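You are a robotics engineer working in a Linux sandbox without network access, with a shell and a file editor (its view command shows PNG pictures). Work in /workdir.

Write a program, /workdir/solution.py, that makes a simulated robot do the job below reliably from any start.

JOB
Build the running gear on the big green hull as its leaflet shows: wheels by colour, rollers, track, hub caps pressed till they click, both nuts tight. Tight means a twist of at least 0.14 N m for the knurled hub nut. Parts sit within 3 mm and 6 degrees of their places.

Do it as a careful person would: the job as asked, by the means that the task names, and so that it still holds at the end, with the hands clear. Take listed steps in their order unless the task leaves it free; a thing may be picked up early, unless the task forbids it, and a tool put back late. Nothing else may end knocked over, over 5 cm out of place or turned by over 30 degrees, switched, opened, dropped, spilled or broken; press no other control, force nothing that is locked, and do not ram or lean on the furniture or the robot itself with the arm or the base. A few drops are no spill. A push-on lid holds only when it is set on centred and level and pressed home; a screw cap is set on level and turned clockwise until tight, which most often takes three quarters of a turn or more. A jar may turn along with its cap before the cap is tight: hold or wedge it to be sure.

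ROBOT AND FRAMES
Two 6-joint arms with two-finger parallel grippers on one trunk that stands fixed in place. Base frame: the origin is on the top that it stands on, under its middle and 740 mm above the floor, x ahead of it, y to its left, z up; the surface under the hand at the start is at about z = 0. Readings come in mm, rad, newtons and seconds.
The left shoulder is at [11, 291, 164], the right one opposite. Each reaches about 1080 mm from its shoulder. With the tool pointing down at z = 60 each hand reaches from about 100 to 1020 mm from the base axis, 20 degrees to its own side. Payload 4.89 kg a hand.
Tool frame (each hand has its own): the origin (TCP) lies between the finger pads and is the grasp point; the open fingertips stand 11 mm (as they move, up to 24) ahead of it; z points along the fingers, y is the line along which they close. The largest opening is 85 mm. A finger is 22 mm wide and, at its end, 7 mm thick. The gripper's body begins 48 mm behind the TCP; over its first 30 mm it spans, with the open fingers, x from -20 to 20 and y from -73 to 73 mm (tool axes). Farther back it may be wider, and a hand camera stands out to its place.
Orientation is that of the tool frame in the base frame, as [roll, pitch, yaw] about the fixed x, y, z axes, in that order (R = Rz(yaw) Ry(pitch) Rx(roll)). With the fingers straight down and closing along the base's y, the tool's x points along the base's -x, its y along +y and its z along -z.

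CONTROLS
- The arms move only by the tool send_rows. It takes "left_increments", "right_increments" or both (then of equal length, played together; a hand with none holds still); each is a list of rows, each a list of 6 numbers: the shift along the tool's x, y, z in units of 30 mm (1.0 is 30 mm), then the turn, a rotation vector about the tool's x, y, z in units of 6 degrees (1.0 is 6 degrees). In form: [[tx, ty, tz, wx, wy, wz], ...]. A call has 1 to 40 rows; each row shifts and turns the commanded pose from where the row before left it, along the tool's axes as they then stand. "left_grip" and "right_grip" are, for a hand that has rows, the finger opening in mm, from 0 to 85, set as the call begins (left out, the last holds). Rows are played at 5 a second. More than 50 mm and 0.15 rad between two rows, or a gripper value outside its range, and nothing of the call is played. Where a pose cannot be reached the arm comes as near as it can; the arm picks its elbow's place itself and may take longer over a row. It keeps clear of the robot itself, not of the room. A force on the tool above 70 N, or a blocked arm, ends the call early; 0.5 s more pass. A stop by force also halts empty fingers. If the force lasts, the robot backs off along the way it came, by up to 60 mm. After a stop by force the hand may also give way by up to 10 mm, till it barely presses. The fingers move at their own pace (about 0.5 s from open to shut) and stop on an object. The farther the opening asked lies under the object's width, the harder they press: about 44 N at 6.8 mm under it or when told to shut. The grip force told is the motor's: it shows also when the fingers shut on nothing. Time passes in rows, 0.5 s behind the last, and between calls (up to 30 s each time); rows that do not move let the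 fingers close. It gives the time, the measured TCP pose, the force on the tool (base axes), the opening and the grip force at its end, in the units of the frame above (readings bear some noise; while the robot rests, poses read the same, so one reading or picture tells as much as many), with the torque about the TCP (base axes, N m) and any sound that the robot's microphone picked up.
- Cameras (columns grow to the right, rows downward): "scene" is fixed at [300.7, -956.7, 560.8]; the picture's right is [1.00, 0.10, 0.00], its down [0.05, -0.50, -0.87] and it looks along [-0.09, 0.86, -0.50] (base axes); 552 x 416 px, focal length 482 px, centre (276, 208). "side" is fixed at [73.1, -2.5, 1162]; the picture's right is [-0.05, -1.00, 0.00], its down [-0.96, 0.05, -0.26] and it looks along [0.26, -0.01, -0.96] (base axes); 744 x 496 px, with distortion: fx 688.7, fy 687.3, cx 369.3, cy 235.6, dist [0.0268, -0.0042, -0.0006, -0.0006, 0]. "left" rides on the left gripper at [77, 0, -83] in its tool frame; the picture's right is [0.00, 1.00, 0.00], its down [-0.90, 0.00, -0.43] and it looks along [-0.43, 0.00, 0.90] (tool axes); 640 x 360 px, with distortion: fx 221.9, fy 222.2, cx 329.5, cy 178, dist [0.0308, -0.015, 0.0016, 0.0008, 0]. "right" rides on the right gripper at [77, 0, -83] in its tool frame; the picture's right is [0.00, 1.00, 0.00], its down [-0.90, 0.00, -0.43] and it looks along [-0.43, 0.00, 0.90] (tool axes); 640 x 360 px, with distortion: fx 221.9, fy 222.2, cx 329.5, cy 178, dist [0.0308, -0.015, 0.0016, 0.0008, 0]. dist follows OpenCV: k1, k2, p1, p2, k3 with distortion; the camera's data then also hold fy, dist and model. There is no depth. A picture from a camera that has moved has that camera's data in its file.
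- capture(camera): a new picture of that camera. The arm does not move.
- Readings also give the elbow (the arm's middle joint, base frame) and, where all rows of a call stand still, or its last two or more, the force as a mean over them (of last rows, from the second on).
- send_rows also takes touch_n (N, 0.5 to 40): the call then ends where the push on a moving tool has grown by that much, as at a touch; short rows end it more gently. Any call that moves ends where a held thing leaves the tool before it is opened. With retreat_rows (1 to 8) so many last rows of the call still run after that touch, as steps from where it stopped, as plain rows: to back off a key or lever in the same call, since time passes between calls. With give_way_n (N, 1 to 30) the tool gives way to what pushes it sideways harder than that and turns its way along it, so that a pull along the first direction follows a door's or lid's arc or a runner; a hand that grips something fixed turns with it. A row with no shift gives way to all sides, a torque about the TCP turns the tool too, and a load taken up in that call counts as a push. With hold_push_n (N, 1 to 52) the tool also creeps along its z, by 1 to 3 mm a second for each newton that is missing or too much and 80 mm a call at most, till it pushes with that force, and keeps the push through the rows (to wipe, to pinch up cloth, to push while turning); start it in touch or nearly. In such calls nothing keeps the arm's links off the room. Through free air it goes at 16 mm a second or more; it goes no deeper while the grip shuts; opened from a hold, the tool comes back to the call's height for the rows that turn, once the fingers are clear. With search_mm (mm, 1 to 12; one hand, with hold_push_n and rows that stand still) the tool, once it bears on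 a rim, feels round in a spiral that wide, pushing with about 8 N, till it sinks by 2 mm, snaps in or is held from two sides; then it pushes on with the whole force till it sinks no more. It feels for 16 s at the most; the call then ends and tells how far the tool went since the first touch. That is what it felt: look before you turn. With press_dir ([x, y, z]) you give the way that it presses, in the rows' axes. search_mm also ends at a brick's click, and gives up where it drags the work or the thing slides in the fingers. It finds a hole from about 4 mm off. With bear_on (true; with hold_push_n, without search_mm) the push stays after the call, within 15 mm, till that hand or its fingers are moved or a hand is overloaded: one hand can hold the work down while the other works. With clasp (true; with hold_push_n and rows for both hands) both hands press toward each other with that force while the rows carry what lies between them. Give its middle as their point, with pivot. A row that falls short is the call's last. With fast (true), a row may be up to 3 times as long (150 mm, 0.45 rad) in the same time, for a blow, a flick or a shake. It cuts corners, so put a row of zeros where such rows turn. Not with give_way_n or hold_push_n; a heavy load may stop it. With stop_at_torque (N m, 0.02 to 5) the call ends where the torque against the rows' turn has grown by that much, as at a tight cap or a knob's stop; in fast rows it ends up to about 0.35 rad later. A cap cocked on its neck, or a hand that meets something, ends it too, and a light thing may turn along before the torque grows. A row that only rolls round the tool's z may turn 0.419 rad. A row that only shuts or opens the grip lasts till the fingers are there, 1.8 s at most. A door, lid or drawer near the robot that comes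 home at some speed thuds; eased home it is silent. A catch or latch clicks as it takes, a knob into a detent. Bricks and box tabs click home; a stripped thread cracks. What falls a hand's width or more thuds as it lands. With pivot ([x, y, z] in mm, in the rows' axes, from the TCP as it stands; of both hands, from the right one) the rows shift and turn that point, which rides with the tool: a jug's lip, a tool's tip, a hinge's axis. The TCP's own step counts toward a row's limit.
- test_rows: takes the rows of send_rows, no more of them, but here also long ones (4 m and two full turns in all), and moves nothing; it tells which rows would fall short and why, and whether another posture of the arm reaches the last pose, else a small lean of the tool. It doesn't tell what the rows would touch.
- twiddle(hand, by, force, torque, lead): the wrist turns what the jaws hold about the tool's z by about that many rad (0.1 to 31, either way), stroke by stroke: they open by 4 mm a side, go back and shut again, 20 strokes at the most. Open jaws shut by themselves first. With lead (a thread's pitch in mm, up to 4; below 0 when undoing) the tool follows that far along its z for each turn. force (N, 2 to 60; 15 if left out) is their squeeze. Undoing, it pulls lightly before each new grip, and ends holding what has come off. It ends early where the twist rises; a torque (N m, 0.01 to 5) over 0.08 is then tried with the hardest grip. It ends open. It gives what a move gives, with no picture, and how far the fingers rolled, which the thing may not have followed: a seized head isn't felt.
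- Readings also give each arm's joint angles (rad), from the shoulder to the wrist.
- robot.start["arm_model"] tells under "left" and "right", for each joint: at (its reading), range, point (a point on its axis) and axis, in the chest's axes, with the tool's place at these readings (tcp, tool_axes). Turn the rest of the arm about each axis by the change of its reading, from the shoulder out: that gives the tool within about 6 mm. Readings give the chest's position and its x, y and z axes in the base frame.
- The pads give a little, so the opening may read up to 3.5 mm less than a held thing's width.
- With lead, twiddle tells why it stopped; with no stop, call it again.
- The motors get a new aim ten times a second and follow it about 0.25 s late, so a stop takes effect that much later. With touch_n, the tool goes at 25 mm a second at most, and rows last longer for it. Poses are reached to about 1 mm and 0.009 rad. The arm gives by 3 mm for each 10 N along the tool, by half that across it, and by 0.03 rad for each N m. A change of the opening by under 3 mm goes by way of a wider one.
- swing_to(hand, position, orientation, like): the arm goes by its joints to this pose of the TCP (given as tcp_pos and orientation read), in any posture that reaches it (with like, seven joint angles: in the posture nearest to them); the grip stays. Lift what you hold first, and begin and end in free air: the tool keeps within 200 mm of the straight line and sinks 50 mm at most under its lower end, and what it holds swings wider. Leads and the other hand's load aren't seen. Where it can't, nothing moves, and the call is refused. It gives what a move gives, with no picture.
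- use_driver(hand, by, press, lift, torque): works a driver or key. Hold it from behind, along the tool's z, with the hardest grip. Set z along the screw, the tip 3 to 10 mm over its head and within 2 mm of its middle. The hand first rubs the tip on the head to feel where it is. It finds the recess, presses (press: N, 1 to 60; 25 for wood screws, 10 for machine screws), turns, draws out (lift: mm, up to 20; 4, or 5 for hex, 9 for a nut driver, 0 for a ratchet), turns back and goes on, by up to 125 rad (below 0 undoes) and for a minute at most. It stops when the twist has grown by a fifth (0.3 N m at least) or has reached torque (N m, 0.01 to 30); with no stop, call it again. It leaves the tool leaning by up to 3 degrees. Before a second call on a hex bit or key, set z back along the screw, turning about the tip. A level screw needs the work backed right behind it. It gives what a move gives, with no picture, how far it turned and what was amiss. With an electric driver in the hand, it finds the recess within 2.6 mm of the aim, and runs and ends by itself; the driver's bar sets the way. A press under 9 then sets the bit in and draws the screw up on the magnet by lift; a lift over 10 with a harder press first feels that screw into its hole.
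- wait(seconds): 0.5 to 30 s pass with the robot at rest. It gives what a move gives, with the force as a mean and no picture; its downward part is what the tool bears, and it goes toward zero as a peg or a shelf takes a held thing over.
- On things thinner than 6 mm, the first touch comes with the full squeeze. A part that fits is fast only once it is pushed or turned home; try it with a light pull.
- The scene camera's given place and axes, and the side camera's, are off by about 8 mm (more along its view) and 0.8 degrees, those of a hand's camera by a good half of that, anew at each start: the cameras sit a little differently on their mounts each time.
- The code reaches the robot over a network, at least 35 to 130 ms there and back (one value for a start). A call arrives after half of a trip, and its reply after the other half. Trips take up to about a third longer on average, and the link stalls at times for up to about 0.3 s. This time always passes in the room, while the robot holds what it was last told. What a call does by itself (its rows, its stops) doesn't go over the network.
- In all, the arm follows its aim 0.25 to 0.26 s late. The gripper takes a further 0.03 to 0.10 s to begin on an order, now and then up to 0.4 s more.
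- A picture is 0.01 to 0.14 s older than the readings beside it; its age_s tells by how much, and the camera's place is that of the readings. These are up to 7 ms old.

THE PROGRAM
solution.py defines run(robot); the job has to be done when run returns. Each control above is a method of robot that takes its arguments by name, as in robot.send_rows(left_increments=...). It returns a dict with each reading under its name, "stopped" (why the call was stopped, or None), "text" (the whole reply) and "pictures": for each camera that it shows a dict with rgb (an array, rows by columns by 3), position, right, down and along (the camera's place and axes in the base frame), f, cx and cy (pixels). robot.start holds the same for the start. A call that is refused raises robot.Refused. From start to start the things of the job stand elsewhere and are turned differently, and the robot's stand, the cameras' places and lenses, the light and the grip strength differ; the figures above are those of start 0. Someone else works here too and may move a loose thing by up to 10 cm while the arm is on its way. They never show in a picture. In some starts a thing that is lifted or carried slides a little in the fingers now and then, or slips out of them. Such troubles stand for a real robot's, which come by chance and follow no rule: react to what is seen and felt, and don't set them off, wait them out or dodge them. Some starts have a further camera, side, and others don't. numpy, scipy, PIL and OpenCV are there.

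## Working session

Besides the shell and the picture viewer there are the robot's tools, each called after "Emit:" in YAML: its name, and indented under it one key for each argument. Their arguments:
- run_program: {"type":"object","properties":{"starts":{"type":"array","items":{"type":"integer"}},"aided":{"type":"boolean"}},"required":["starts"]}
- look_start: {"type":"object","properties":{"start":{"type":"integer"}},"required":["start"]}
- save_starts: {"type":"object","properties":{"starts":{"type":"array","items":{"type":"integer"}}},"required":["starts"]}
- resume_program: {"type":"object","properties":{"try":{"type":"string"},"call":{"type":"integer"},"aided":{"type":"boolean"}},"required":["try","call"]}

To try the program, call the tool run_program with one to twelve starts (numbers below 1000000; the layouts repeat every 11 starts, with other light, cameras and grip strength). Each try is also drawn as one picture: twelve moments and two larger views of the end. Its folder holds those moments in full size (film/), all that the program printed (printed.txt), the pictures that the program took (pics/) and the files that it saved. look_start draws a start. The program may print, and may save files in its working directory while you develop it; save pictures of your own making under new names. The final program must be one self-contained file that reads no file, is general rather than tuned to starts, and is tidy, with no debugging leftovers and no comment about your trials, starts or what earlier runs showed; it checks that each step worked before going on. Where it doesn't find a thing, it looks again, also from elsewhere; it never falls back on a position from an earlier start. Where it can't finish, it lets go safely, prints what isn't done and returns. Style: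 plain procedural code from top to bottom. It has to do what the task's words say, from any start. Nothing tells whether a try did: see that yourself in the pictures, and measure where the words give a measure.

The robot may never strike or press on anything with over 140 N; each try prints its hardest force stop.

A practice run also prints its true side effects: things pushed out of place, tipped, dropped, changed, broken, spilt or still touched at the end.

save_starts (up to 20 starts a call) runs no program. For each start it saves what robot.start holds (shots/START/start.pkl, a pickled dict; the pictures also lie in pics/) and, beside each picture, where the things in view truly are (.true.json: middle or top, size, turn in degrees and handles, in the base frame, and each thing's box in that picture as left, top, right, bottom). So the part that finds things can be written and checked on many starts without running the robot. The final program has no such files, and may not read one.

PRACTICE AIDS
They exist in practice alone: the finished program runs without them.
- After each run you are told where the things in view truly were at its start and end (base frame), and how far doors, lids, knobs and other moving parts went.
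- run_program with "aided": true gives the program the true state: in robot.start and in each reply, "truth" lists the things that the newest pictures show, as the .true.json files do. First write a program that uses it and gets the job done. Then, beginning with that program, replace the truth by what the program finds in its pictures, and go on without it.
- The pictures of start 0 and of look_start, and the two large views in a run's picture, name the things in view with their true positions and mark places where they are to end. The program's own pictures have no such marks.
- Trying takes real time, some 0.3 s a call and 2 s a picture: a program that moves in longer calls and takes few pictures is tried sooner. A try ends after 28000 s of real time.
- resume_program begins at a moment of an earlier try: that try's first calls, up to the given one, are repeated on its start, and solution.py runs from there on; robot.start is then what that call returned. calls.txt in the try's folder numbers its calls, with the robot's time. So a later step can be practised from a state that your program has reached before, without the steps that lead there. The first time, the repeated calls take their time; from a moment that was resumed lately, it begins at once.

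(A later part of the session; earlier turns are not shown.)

View /workdir/v/a.png

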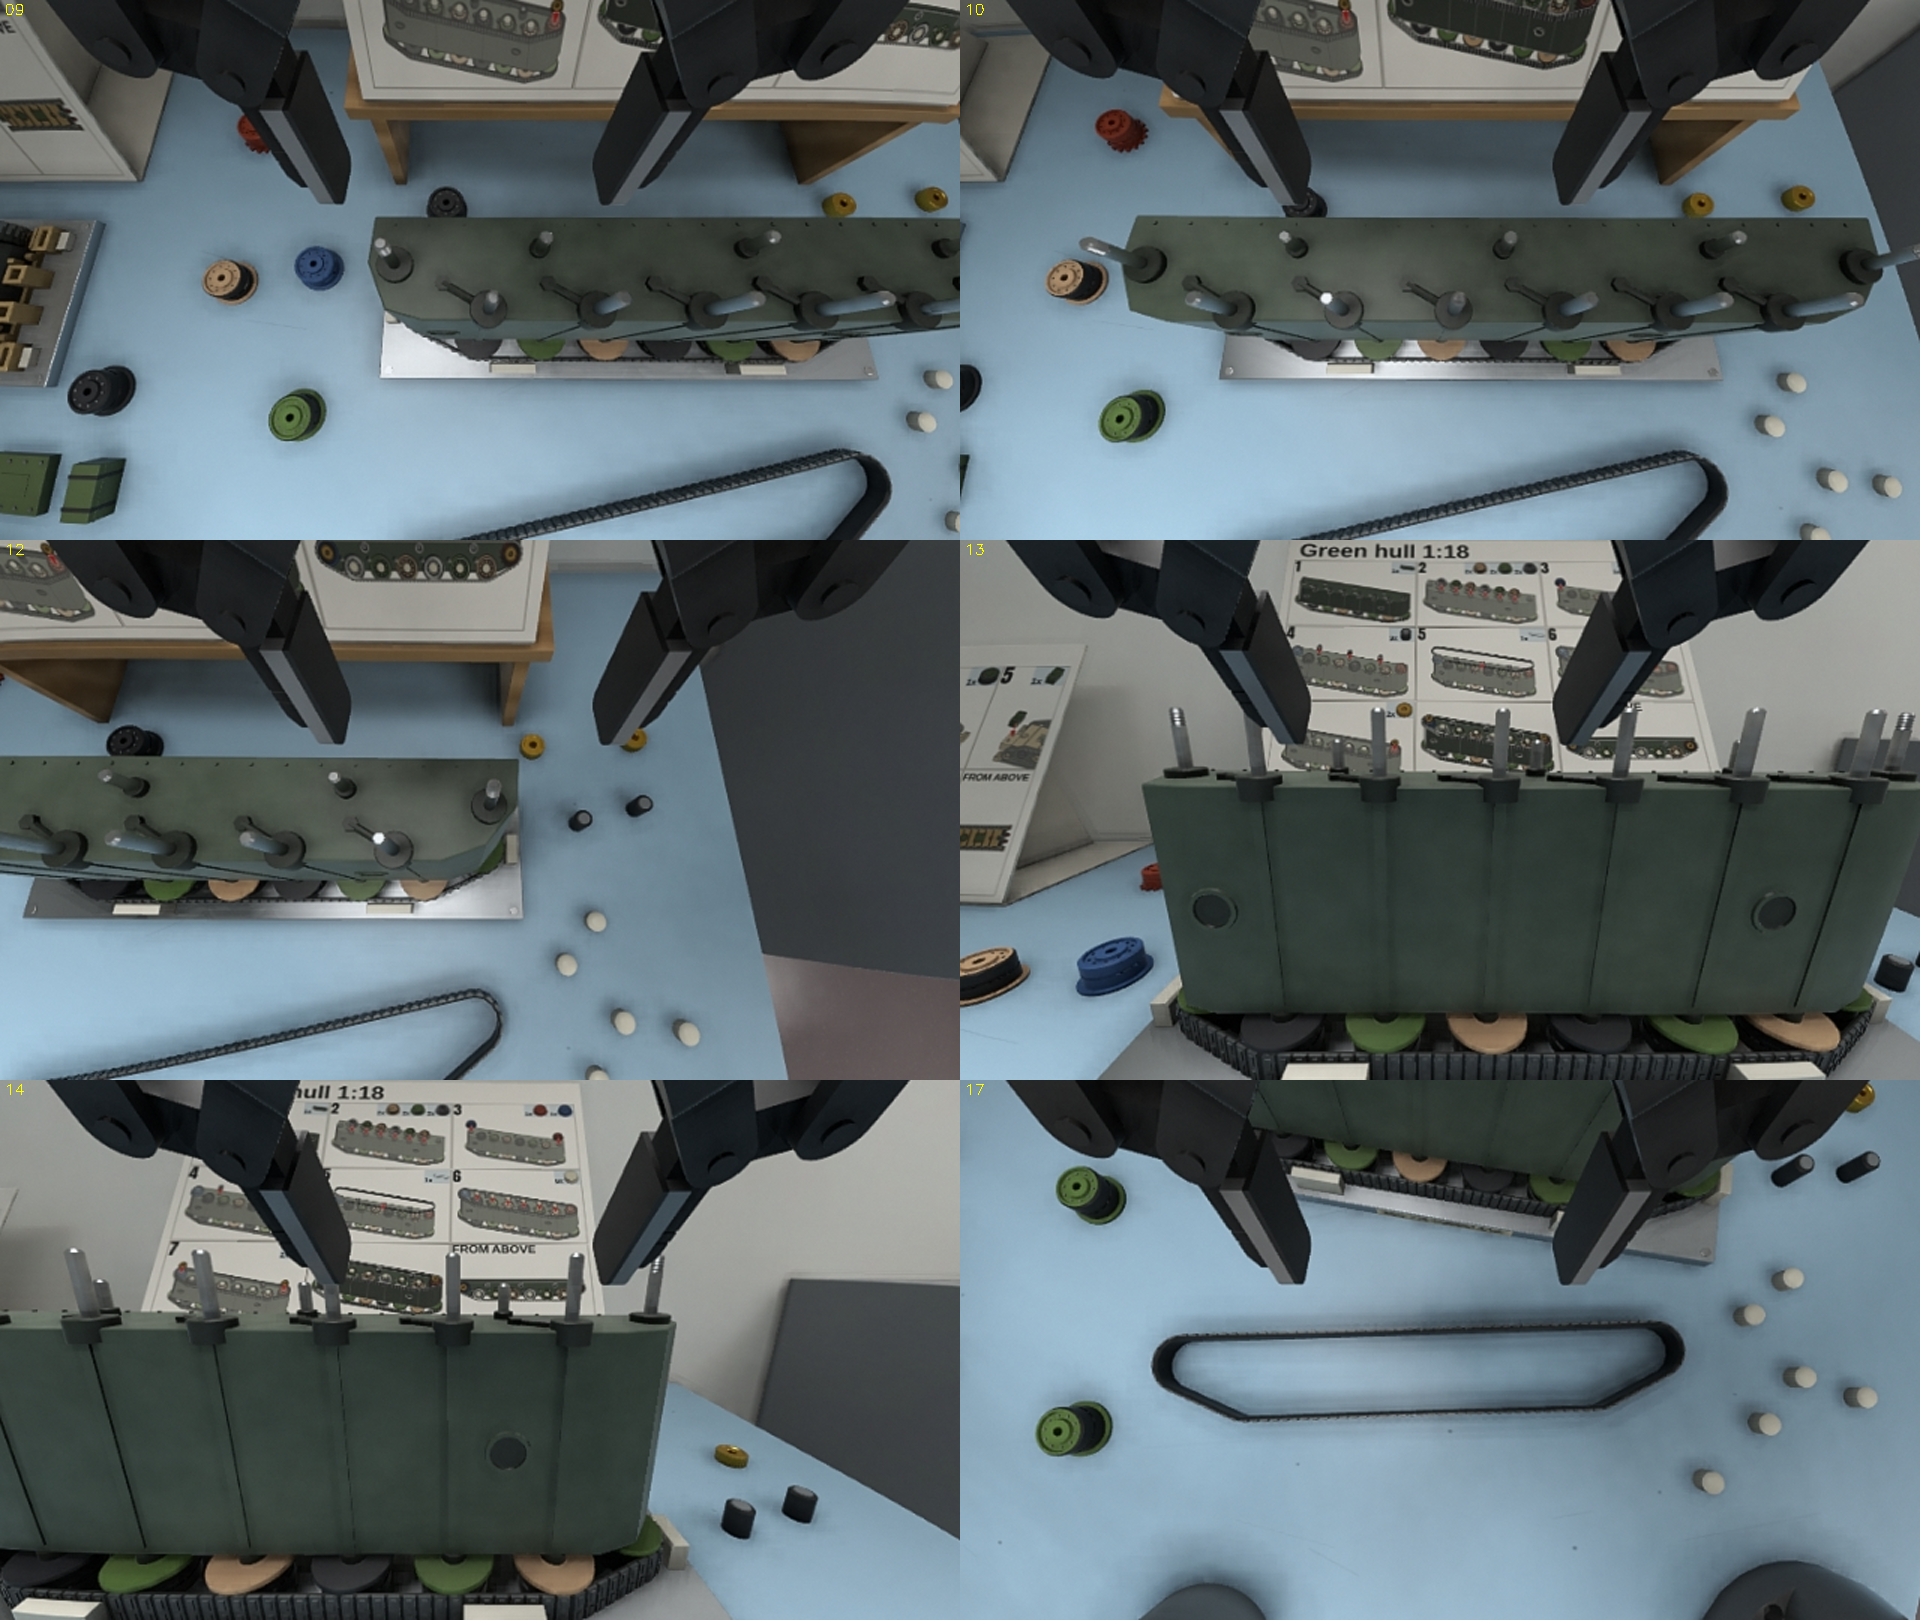

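View /workdir/v/b.png

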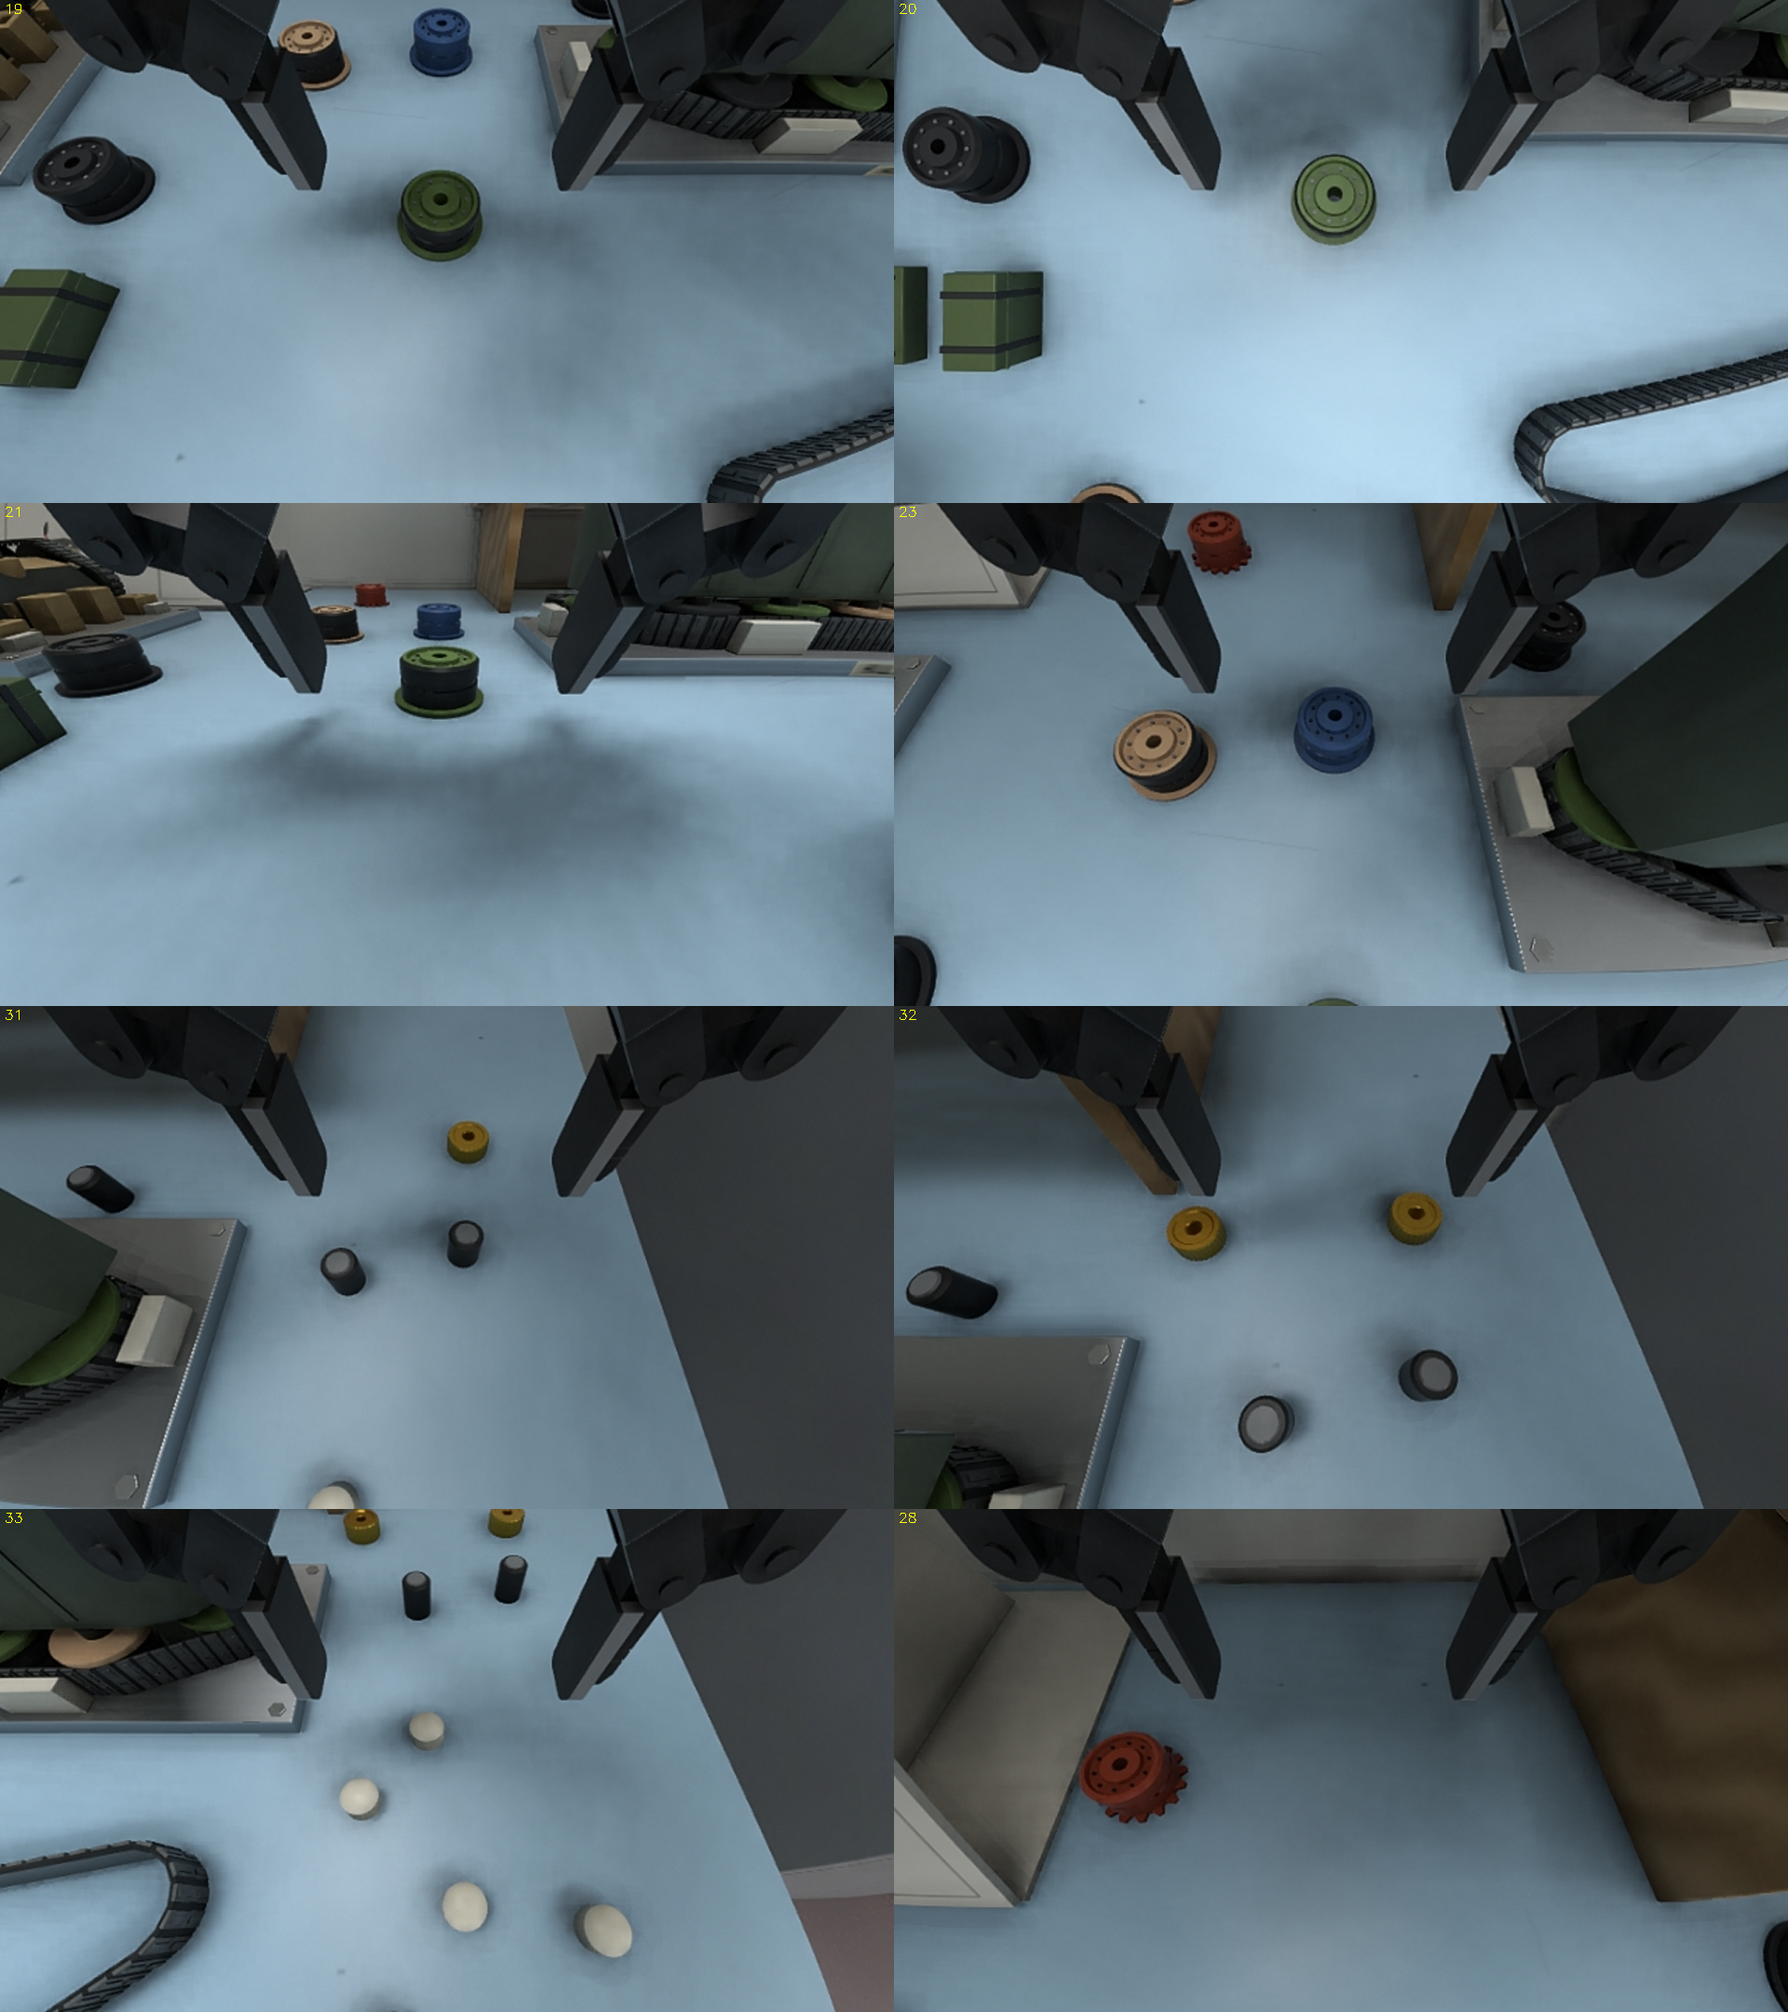

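```bash
cd /workdir; cat > dev/ba0.py <<'EOF'
import pickle,cv2,numpy as np,time,sys
from scipy.spatial.transform import Rotation as Rot
from scipy.optimize import least_squares
L=pickle.load(open('runs/004_start0/log.pkl','rb'))
def camR(p):
    R=np.c_[p['right'],p['down'],p['along']]; u,s,vt=np.linalg.svd(R); return u@vt
def norm(p,uv):
    K=np.array([[p['f'],0,p['cx']],[0,p['fy'],p['cy']],[0,0,1]])
    return cv2.undistortPointsIter(np.float64(uv).reshape(-1,1,2),K,np.array(p['dist']),None,None,(3,30,1e-9)).reshape(-1,2)
mask=np.full((360,640),255,np.uint8)
cv2.fillPoly(mask,[np.array([[0,360],[0,320],[90,280],[170,255],[195,205],[270,205],[270,280],[250,310],[390,310],[385,205],[460,205],[490,260],[580,280],[640,330],[640,360]])],0)
sift=cv2.SIFT_create(contrastThreshold=0.015,enable_precise_upscale=True)
def feats(p):
    g=cv2.cvtColor(p['rgb'],cv2.COLOR_RGB2GRAY)
    k,d=sift.detectAndCompute(g,mask)
    d=np.sqrt(d/d.sum(1,keepdims=True))
    return np.array([x.pt for x in k]),d
def matches(ids):
    F={i:feats(L[i]['pic']) for i in ids}
    out=[]
    for a in ids:
        for b in ids:
            if b<=a: continue
            D=F[a][1]@F[b][1].T
            j=D.argmax(1); best=D.max(1); D2=np.partition(D,-2,axis=1)[:,-2]
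            ok=(D.argmax(0)[j]==np.arange(len(j)))&(np.sqrt(2-2*best+1e-6)<0.8*np.sqrt(2-2*D2+1e-6))
            for i in np.nonzero(ok)[0]: out.append((a,b,*norm(L[a]['pic'],F[a][0][i])[0],*norm(L[b]['pic'],F[b][0][j[i]])[0]))
    return np.array(out)
if __name__=='__main__':
    ids=list(range(0,18)) if len(sys.argv)<2 else eval(sys.argv[1])
    t=time.time();M=matches(ids);print(len(M),time.time()-t)
    Rs=np.array([camR(l['pic']) for l in L]);Ps=np.array([l['pic']['position'] for l in L])
    a=M[:,0].astype(int);b=M[:,1].astype(int)
    def res(x,mode):
        dR=Rot.from_rotvec(x[:3]*1e-3).as_matrix(); R=Rs@dR; P=Ps+Rs@x[3:6]
        if mode>=2:
            e=np.zeros((len(L),6)); e[ids]=x[12:].reshape(-1,6)
            R=Rot.from_rotvec(e[:,:3]*1e-3).as_matrix()@R; P=P+e[:,3:]
        def ray(n):
            if mode>=1:
                n=(n-x[8:10]/222)/(1+x[6:8]*1e-3); r2=(n**2).sum(1,keepdims=True); n=n*(1-x[10]*1e-3*r2-x[11]*1e-3*r2**2)
            return np.c_[n,np.ones(len(n))]
        u=np.einsum('nij,nj->ni',R[a],ray(M[:,2:4]));v=np.einsum('nij,nj->ni',R[b],ray(M[:,4:6]));t=P[b]-P[a]
        g1=np.einsum('nji,nj->ni',R[a],np.cross(v,t))[:,:2];g2=np.einsum('nji,nj->ni',R[b],np.cross(t,u))[:,:2]
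        r=222*np.einsum('ni,ni->n',t,np.cross(u,v))/np.sqrt((g1**2).sum(1)+(g2**2).sum(1))
        if mode>=2: return np.r_[r,x[12:]*0.1]
        return r
    np.set_printoptions(precision=2,suppress=True,linewidth=150)
    x=np.zeros(6)
    for fs in (3,1,.4): x=least_squares(res,x,args=(0,),loss='cauchy',f_scale=fs).x
    r=res(x,0);print(x,np.median(abs(r)),(abs(r)<.5).mean())
    x=least_squares(res,np.r_[x,np.zeros(6)],args=(1,),loss='cauchy',f_scale=.4).x
    r=res(x,1);print(x,np.median(abs(r)),(abs(r)<.5).mean())
    x=least_squares(res,np.r_[x,np.zeros(6*len(ids))],args=(2,),loss='cauchy',f_scale=.4).x
    r=res(x,2)[:len(M)];print(x[:12],np.median(abs(r)),(abs(r)<.5).mean());print(x[12:].reshape(-1,6))
EOF
python3 dev/ba0.py; python3 dev/ba0.py "list(range(0,9))" | head -4
```

```text
5480 3.736682176589966
[-5.89 -1.05 -0.74  2.56 -1.84  3.14] 3.0639575529346827 0.3476277372262774
[-4.7  -0.81 -1.25  1.95 -2.24  1.83  4.44  3.61 -0.5  -0.69  1.03  0.14] 2.968132585787511 0.3498175182481752
[-12.04  -2.28   2.56   1.65   0.27  -6.87  45.13  47.13  -0.29   0.59  20.61  -2.41] 2.479448592245876 0.34233576642335767
[[ -0.32  27.55   0.2    2.89  -0.48   3.95]
 [  2.09   8.12   0.42  -0.35  -0.62   0.56]
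 [ -0.13  -0.72  -1.69  -1.68  -1.27  -0.72]
 [ -1.63  -7.96  -0.86  -2.74   2.11  -1.78]
 [ -2.17 -22.29   0.49  -3.39  -0.21  -4.07]
 [ 13.74  -6.69   1.36  -0.86  -4.02  -3.73]
 [ -0.52   9.41   1.11   1.97   0.62   0.73]
 [  2.8   18.3   -2.42   3.77  -0.97   1.59]
 [  2.12  -7.91  -1.04  -3.07  -0.22   1.03]
 [ -7.84   1.88  -4.51   1.16  -0.77  -0.67]
 [ -2.36   0.4   -1.02   0.14  -0.44   1.06]
 [  7.2    0.98   1.08  -0.55  -0.14   0.29]
 [ 15.62   1.51   4.29  -0.05   2.13  -0.58]
 [ -2.06   1.79  -8.55  -0.78   1.23   0.58]
 [  2.12  -2.91  10.42  -0.39  -2.28  -1.31]
 [  1.25   0.42   1.64   0.24  -0.24   0.64]
 [ -4.91  -9.21   0.55   2.4    3.92   0.13]
 [-14.34 -14.52   0.46   1.64   6.22   0.39]]
2095 0.973172664642334
[-5.92 -0.79 -0.51  2.45 -1.9   3.24] 0.6641902826285049 0.45966587112171836
[-4.49 -0.2  -1.59  1.56 -2.41  1.84  4.8   3.71 -0.69 -0.79  1.28  0.3 ] 0.6567916237107826 0.4663484486873508
[-10.56   8.96  -0.39  -0.04  -2.04  -0.01  53.18  50.41  -0.4   -0.57  20.84  -2.11] 0.69208593277876 0.45346062052505964
```

```bash
cd /workdir; cat > dev/ba1.py <<'EOF'
import sys; sys.path.insert(0,'dev')
from ba0 import *
np.set_printoptions(precision=2,suppress=True,linewidth=150)
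ids=list(range(0,18)) if len(sys.argv)<2 else eval(sys.argv[1])
M0=matches(ids)
Rs=np.array([camR(l['pic']) for l in L]);Ps=np.array([l['pic']['position'] for l in L])
def res(x,mode,M):
    a=M[:,0].astype(int);b=M[:,1].astype(int)
    dR=Rot.from_rotvec(x[:3]*1e-3).as_matrix(); R=Rs@dR; P=Ps+Rs@x[3:6]
    if mode>=2:
        e=np.zeros((len(L),6)); e[ids]=x[12:].reshape(-1,6)
        R=Rot.from_rotvec(e[:,:3]*1e-3).as_matrix()@R; P=P+e[:,3:]
    def ray(n):
        if mode>=1:
            n=(n-x[8:10]/222)/(1+x[6:8]*1e-3); r2=(n**2).sum(1,keepdims=True); n=n*(1-x[10]*1e-3*r2-x[11]*1e-3*r2**2)
        return np.c_[n,np.ones(len(n))]
    u=np.einsum('nij,nj->ni',R[a],ray(M[:,2:4]));v=np.einsum('nij,nj->ni',R[b],ray(M[:,4:6]));t=P[b]-P[a]
    g1=np.einsum('nji,nj->ni',R[a],np.cross(v,t))[:,:2];g2=np.einsum('nji,nj->ni',R[b],np.cross(t,u))[:,:2]
    r=222*np.einsum('ni,ni->n',t,np.cross(u,v))/np.sqrt((g1**2).sum(1)+(g2**2).sum(1))
    if mode>=2: return np.r_[r,x[12:]*0.3]
    return r
x=np.zeros(6)
for fs in (3,1,.4): x=least_squares(res,x,args=(0,M0),loss='cauchy',f_scale=fs).x
M=M0[abs(res(x,0,M0))<1]
for mode,n in ((0,0),(1,6),(2,6*len(ids))):
    s=least_squares(res,np.r_[x,np.zeros(n)],args=(mode,M),loss='soft_l1',f_scale=.3);x=s.x
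    r=res(x,mode,M)[:len(M)];print(x[:12],len(M),np.median(abs(r)),r.std());print('  sd',(np.sqrt(np.diag(np.linalg.inv(s.jac.T@s.jac)))*r.std())[:12])
print(x[12:].reshape(-1,6))
for i in ids:
    r=L[i]['r'];R=Rot.from_euler('xyz',r['right_orientation']).as_matrix()
    print(i,R.T@(Ps[i]-r['right_tcp_pos']),Rot.from_matrix(R.T@Rs[i]).as_rotvec()*1e3)
EOF
python3 dev/ba1.py
```

```text
[-5.93 -1.43 -0.77  2.68 -1.83  3.12] 2307 0.1985697722033731 0.3641252652018011
  sd [0.24 0.24 0.19 0.08 0.1  0.08]
[-4.87 -1.86 -1.12  2.45 -2.21  2.85  1.18  0.74 -0.35 -0.58 -0.41  0.25] 2307 0.19117521719481798 0.35923933748915765
  sd [0.34 0.32 0.2  0.12 0.14 0.21 0.83 0.71 0.1  0.14 0.86 0.34]
[-4.77 -2.55 -1.07  2.55 -1.79  2.19  2.72  2.58 -0.51 -0.47  1.38 -0.3 ] 2307 0.17472937480921844 0.3340614539670657
  sd [0.95 0.87 1.05 0.6  0.62 0.9  1.31 1.21 0.18 0.23 0.98 0.36]
[[-0.75  0.34 -0.05  0.03  0.23  0.06]
 [-0.27 -0.54  0.11 -0.36  0.16  0.07]
 [ 0.61 -1.41 -0.29 -0.45 -0.28 -0.08]
 [-0.23 -0.29 -0.03 -0.07  0.1  -0.18]
 [ 0.52 -0.59 -0.27 -0.45 -0.14  0.18]
 [ 0.43  0.22 -0.99  0.02 -0.21 -0.04]
 [-0.27  0.65 -0.21  0.18  0.37 -0.12]
 [ 0.35  0.88  0.28  0.08 -0.38  0.14]
 [-0.48 -1.04 -0.01 -0.3   0.09  0.28]
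 [-0.55  1.19 -0.37  0.43  0.28 -0.3 ]
 [ 0.26 -0.74  0.2  -0.1  -0.2  -0.12]
 [ 0.15  0.01 -0.12 -0.25 -0.    0.19]
 [ 0.65  0.83  0.17  0.29 -0.13  0.31]
 [-0.42  0.62 -0.21  0.05 -0.23 -0.07]
 [ 0.33 -0.87  0.94 -0.06 -0.22 -0.18]
 [ 0.14  0.34  0.42  0.33  0.01  0.11]
 [-0.39  0.15  0.39  0.27  0.35  0.17]
 [ 0.03  0.02  0.05  0.34  0.22 -0.47]]
0 [ 76.7    0.76 -83.06] [-348.31 -347.73 1541.29]
1 [ 76.84   0.71 -82.65] [-347.43 -348.67 1542.05]
2 [ 76.39   0.62 -83.03] [-348.14 -347.33 1542.89]
3 [ 77.36   0.56 -83.21] [-347.38 -348.93 1542.42]
4 [ 77.91   0.09 -82.76] [-349.46 -350.52 1542.35]
5 [ 75.86   0.02 -82.95] [-348.44 -347.2  1543.24]
6 [ 76.66   0.92 -83.05] [-346.04 -348.74 1543.35]
7 [ 76.82   1.35 -83.45] [-346.59 -349.55 1542.87]
8 [ 77.13   0.99 -82.71] [-348.14 -349.14 1542.98]
9 [ 76.64   0.93 -83.16] [-346.29 -347.94 1542.35]
10 [ 77.     1.03 -82.9 ] [-346.39 -348.01 1542.55]
11 [ 76.85   0.95 -83.15] [-346.79 -347.82 1543.37]
12 [ 76.94   1.05 -83.04] [-346.87 -347.74 1543.36]
13 [ 76.95   0.94 -83.09] [-349.07 -347.47 1541.73]
14 [ 76.92   0.64 -83.38] [-348.34 -347.89 1542.12]
15 [ 76.95   0.67 -82.93] [-348.02 -349.2  1542.9 ]
16 [ 76.88   0.84 -83.25] [-347.74 -348.57 1542.29]
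17 [ 76.87   0.9  -83.32] [-347.86 -348.21 1543.39]
```

```bash
cd /workdir; cat > dev/ba2.py <<'EOF'
import sys; sys.path.insert(0,'dev')
from ba0 import *
np.set_printoptions(precision=2,suppress=True,linewidth=150)
ids=list(range(0,18)) if len(sys.argv)<2 else eval(sys.argv[1])
for l in L: l['pic']['cx']-=.5; l['pic']['cy']-=.5
M0=matches(ids)
Rc=np.array([camR(l['pic']) for l in L]);Pc=np.array([l['pic']['position'] for l in L])
Rt=np.array([Rot.from_euler('xyz',l['r']['right_orientation']).as_matrix() for l in L]);Pt=np.array([l['r']['right_tcp_pos'] for l in L])
X=Rot.from_matrix(Rt.transpose(0,2,1)@Rc).mean().as_matrix(); print(X.round(4))
def res(x,Rs,Ps,M):
    a=M[:,0].astype(int);b=M[:,1].astype(int)
    dR=Rot.from_rotvec(x[:3]*1e-3).as_matrix(); R=Rs@dR; P=Ps+Rs@x[3:6]
    if len(x)>6: R=Rot.from_rotvec(x[6:9]*1e-3).as_matrix()@R
    def ray(n): return np.c_[n,np.ones(len(n))]
    u=np.einsum('nij,nj->ni',R[a],ray(M[:,2:4]));v=np.einsum('nij,nj->ni',R[b],ray(M[:,4:6]));t=P[b]-P[a]
    g1=np.einsum('nji,nj->ni',R[a],np.cross(v,t))[:,:2];g2=np.einsum('nji,nj->ni',R[b],np.cross(t,u))[:,:2]
    return 222*np.einsum('ni,ni->n',t,np.cross(u,v))/np.sqrt((g1**2).sum(1)+(g2**2).sum(1))
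x=np.zeros(6)
for fs in (3,1,.4): x=least_squares(res,x,args=(Rc,Pc,M0),loss='cauchy',f_scale=fs).x
M=M0[abs(res(x,Rc,Pc,M0))<1]
for name,Rs,Ps in (('cam',Rc,Pc),('tool',Rt@X,Pt+Rt@[77,0,-83]),('mix',Rc,Pt+Rc@X.T@[77,0,-83])):
  for n in (0,3):
    s=least_squares(res,np.r_[x,np.zeros(n)],args=(Rs,Ps,M),loss='cauchy',f_scale=.3);print(name,s.x,s.cost,np.median(abs(s.fun)))
# constant offsets between camera data and tool readings
def f(x): return np.r_[(Pc-Pt-Rt@x[:3]-x[3:6]).ravel(),(Rot.from_matrix(Rc@(Rot.from_rotvec(x[6:9]*1e-3).as_matrix()@Rt@X@Rot.from_rotvec(x[9:]*1e-3).as_matrix()).transpose(0,2,1)).as_rotvec()*100).ravel()]
s=least_squares(f,np.zeros(12));print(s.x,s.fun[:105].std(),s.fun[105:].std()*10)
EOF
python3 dev/ba2.py
```

```text
[[ 0.   -0.9  -0.43]
 [ 1.    0.   -0.  ]
 [ 0.   -0.43  0.9 ]]
cam [-5.05 -1.66 -1.17  2.22 -2.18  3.03] 64.0338835131315 0.19013236706914705
cam [-5.14 -2.18 -1.08  2.37 -2.21  3.04  0.88  0.14  0.82] 63.59089458736903 0.18918736166002856
tool [-6.72 -1.38 -0.23  2.35 -2.38  3.14] 66.0959100999581 0.19416320754828423
tool [-6.55 -1.46 -0.02  2.31 -2.34  3.1  -0.12 -0.68  0.48] 65.87273375883632 0.19264873486622566
mix [-5.71 -1.9  -1.38  2.36 -2.17  3.23] 65.19997524385184 0.19886404765040283
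mix [-5.43 -2.16 -1.55  2.5  -2.1   3.16  1.02 -1.09  0.39] 64.48913408815267 0.19597695060004844
[ 76.88  -0.04 -83.15  -0.03   0.91  -0.1   -1.19   0.93   0.85  -0.87   0.6    1.2 ] 0.1616433171807994 0.576160220357136
```

```bash
cd /workdir; cat > dev/geo.py <<'EOF'
import pickle,cv2,numpy as np
from scipy.spatial.transform import Rotation as Rot
np.set_printoptions(precision=2,suppress=True,linewidth=150)
L=pickle.load(open('runs/004_start0/log.pkl','rb'))
def camR(p):
    R=np.c_[p['right'],p['down'],p['along']]; u,s,vt=np.linalg.svd(R); return u@vt
def cam(i):
    p=L[i]['pic'];R=camR(p);x=np.array([-5.05,-1.66,-1.17,2.22,-2.18,3.03])
    return dict(R=R@Rot.from_rotvec(x[:3]*1e-3).as_matrix(),P=p['position']+R@x[3:]-[-.03,.91,-.1],K=np.array([[p['f'],0,p['cx']-.5],[0,p['fy'],p['cy']-.5],[0,0,1]]),d=np.array(p['dist']),im=p['rgb'])
def proj(c,X):
    X=np.asarray(X,float);q=(X-c['P'])@c['R'];x=q[...,0]/q[...,2];y=q[...,1]/q[...,2];r=x*x+y*y;k1,k2,p1,p2,_=c['d']
    s=1+k1*r+k2*r*r
    return np.stack([c['K'][0,0]*(x*s+2*p1*x*y+p2*(r+2*x*x))+c['K'][0,2],c['K'][1,1]*(y*s+p1*(r+2*y*y)+2*p2*x*y)+c['K'][1,2]],-1)
def ray(c,uv):
    n=cv2.undistortPointsIter(np.float64(uv).reshape(-1,1,2),c['K'],c['d'],None,None,(3,30,1e-9)).reshape(2)
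    d=c['R']@np.r_[n,1];return d/np.linalg.norm(d)
def onz(c,uv,z):
    d=ray(c,uv);return c['P']+d*(z-c['P'][2])/d[2]
def tri(obs):
    A=0;b=0
    for i,uv in obs:
        c=cam(i);d=ray(c,uv);M=np.eye(3)-np.outer(d,d);A=A+M;b=b+M@c['P']
    X=np.linalg.solve(A,b);return X,[np.linalg.norm(proj(cam(i),X)-uv).round(1) for i,uv in obs]
def plane(c,o,u,v,nu,nv,res,gain=1.6):
    U,V=np.meshgrid(np.arange(int(nu/res))*res,np.arange(int(nv/res))*res)
    uv=proj(c,np.array(o,float)+U[...,None]*np.array(u,float)+V[...,None]*np.array(v,float)).astype(np.float32)
    return np.clip(cv2.remap(c['im'],uv[...,0],uv[...,1],cv2.INTER_CUBIC)[:,:,::-1]*gain,0,255).astype(np.uint8)
def grid(im,res,u0,su,v0,sv,step=10):
    im=im.copy()
    for k in range(0,int(im.shape[1]*res),step):
        x=int(k/res);im[::4,x]=(0,255,255);cv2.putText(im,'%d'%(u0+su*k),(x+1,10),0,.33,(0,255,255))
    for k in range(0,int(im.shape[0]*res),step):
        y=int(k/res);im[y,::4]=(0,255,255);cv2.putText(im,'%d'%(v0+sv*k),(1,y-1),0,.33,(0,255,255))
    return im
EOF
cat > dev/t1.py <<'EOF'
import sys; sys.path.insert(0,'dev')
from geo import *
# sweep height of the hull top by photo consistency
for z in range(120,180,2):
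    ims=[cv2.cvtColor(plane(cam(i),[470,-20,z],[0,-1,0],[-1,0,0],220,80,.5),6).astype(np.float32) for i in (10,11,1,15)]
    ims=[cv2.GaussianBlur(i,(0,0),1)-cv2.GaussianBlur(i,(0,0),5) for i in ims]
    print(z,np.round([np.corrcoef(ims[0].ravel(),k.ravel())[0,1] for k in ims[1:]],2))
EOF
python3 dev/t1.py
```

```text
120 [ 0.18 -0.07 -0.02]
122 [ 0.18 -0.09 -0.02]
124 [ 0.17 -0.12 -0.01]
126 [ 0.17 -0.12 -0.  ]
128 [ 0.17 -0.12  0.  ]
130 [ 0.18 -0.1   0.01]
132 [ 0.18 -0.07  0.02]
134 [ 0.18 -0.03  0.02]
136 [0.19 0.   0.02]
138 [0.19 0.05 0.02]
140 [0.19 0.11 0.02]
142 [0.19 0.18 0.01]
144 [ 0.2   0.24 -0.  ]
146 [0.22 0.28 0.01]
148 [0.23 0.25 0.03]
150 [0.22 0.16 0.03]
152 [0.19 0.06 0.  ]
154 [ 0.17 -0.01 -0.02]
156 [ 0.17 -0.02 -0.02]
158 [ 0.17  0.   -0.  ]
160 [0.19 0.03 0.01]
162 [0.21 0.06 0.01]
164 [ 0.23  0.04 -0.01]
166 [ 0.22  0.02 -0.03]
168 [ 0.19 -0.01 -0.04]
170 [ 0.16 -0.04 -0.04]
172 [ 0.15 -0.05 -0.03]
174 [ 0.18 -0.06 -0.05]
176 [ 0.19 -0.05 -0.07]
178 [ 0.2  -0.05 -0.06]
```

```bash
cd /workdir; cat > dev/t1.py <<'EOF'
import sys; sys.path.insert(0,'dev')
from geo import *
ims=[grid(plane(cam(i),[490,100,146],[0,-1,0],[-1,0,0],450,100,.25),.25,100,-1,490,-1,20) for i in (9,10,11,12)]
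cv2.imwrite('v/a.png',np.vstack(ims))
ims=[grid(plane(cam(i),[410,100,190],[0,-1,0],[0,0,-1],450,60,.25),.25,100,-1,190,-1,10) for i in (13,14,15)]
cv2.imwrite('v/b.png',np.vstack(ims))
EOF
python3 dev/t1.py
```

```text
(no output)
```

View /workdir/v/a.png

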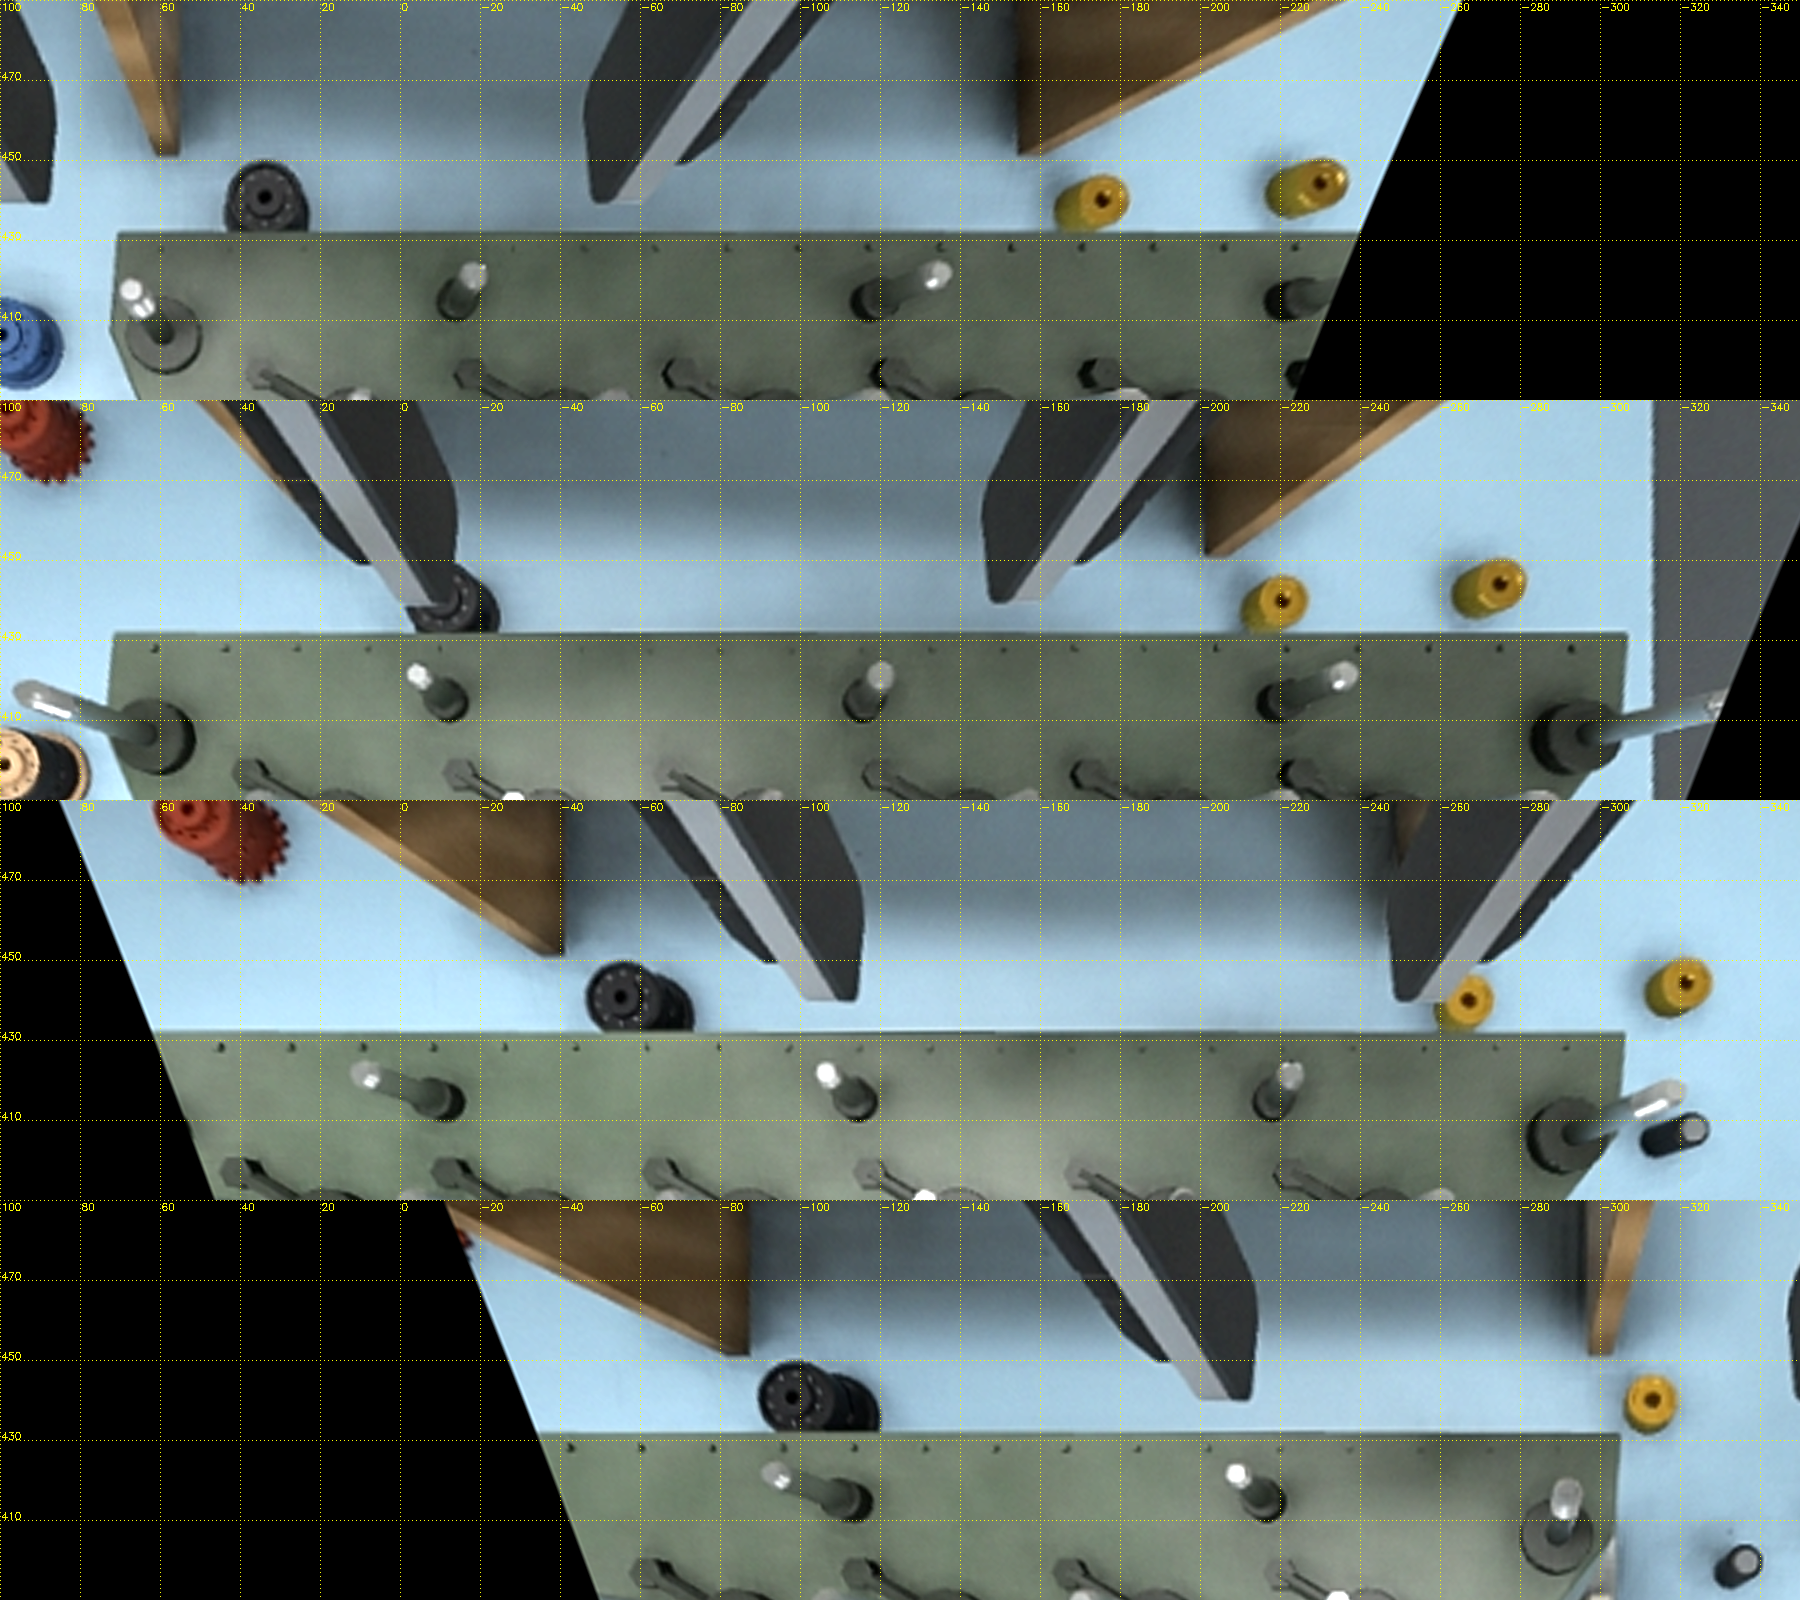

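View /workdir/v/b.png

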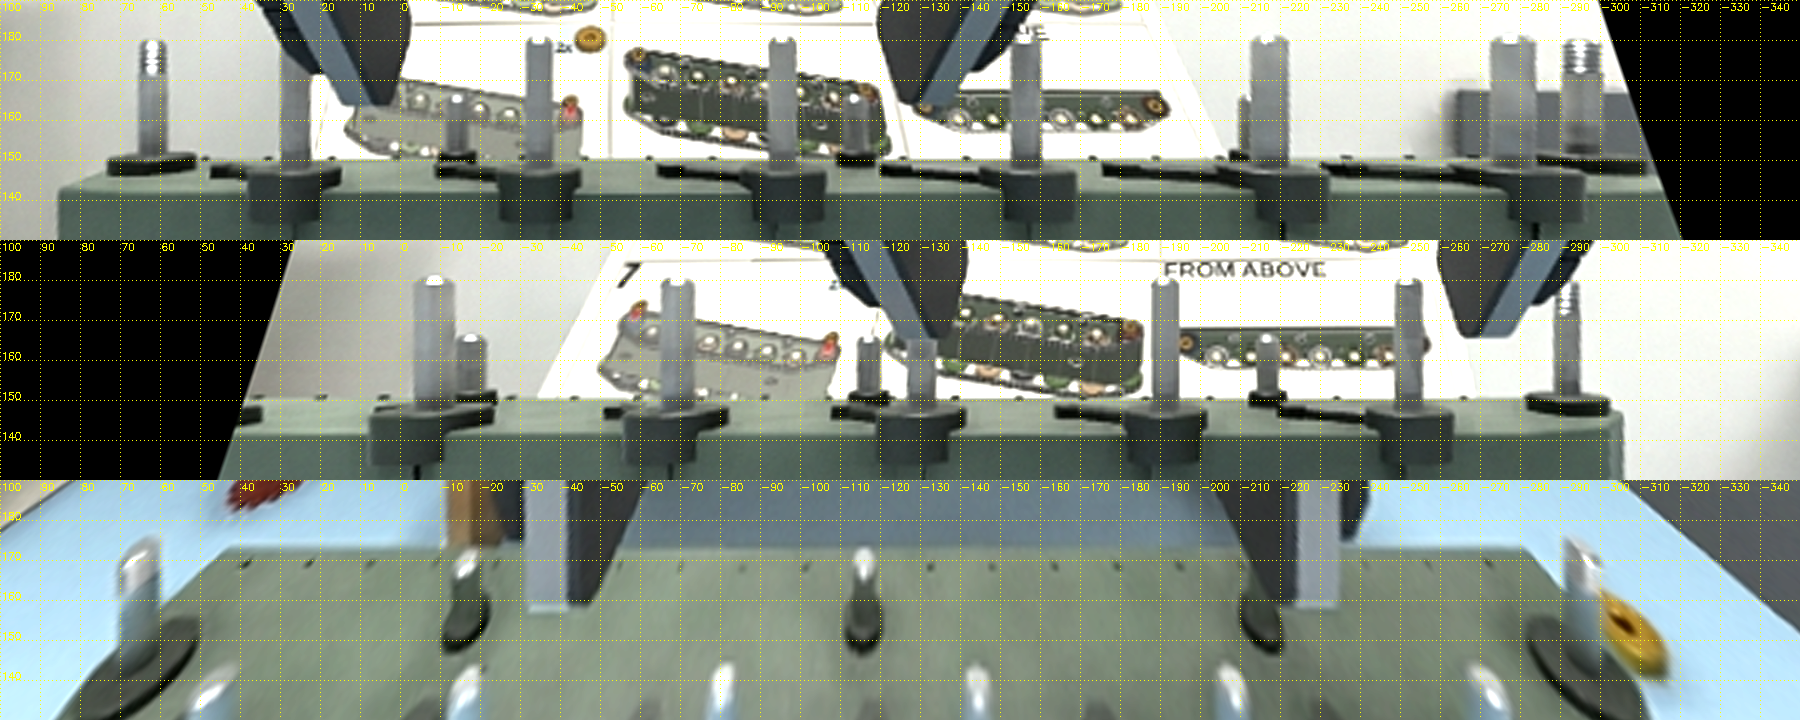

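```bash
cd /workdir; cat > dev/t1.py <<'EOF'
import sys; sys.path.insert(0,'dev')
from geo import *
ims=[grid(plane(cam(i),[445,100,148],[0,-1,0],[-1,0,0],450,90,.25),.25,100,-1,445,-1,20) for i in (9,12,1,8)]
cv2.imwrite('v/a.png',np.vstack(ims))
ims=[grid(plane(cam(i),[310,100,17],[0,-1,0],[-1,0,0],450,170,.25,1.2),.25,100,-1,310,-1,20) for i in (16,17)]
cv2.imwrite('v/b.png',np.vstack(ims))
EOF
python3 dev/t1.py
```

```text
(no output)
```

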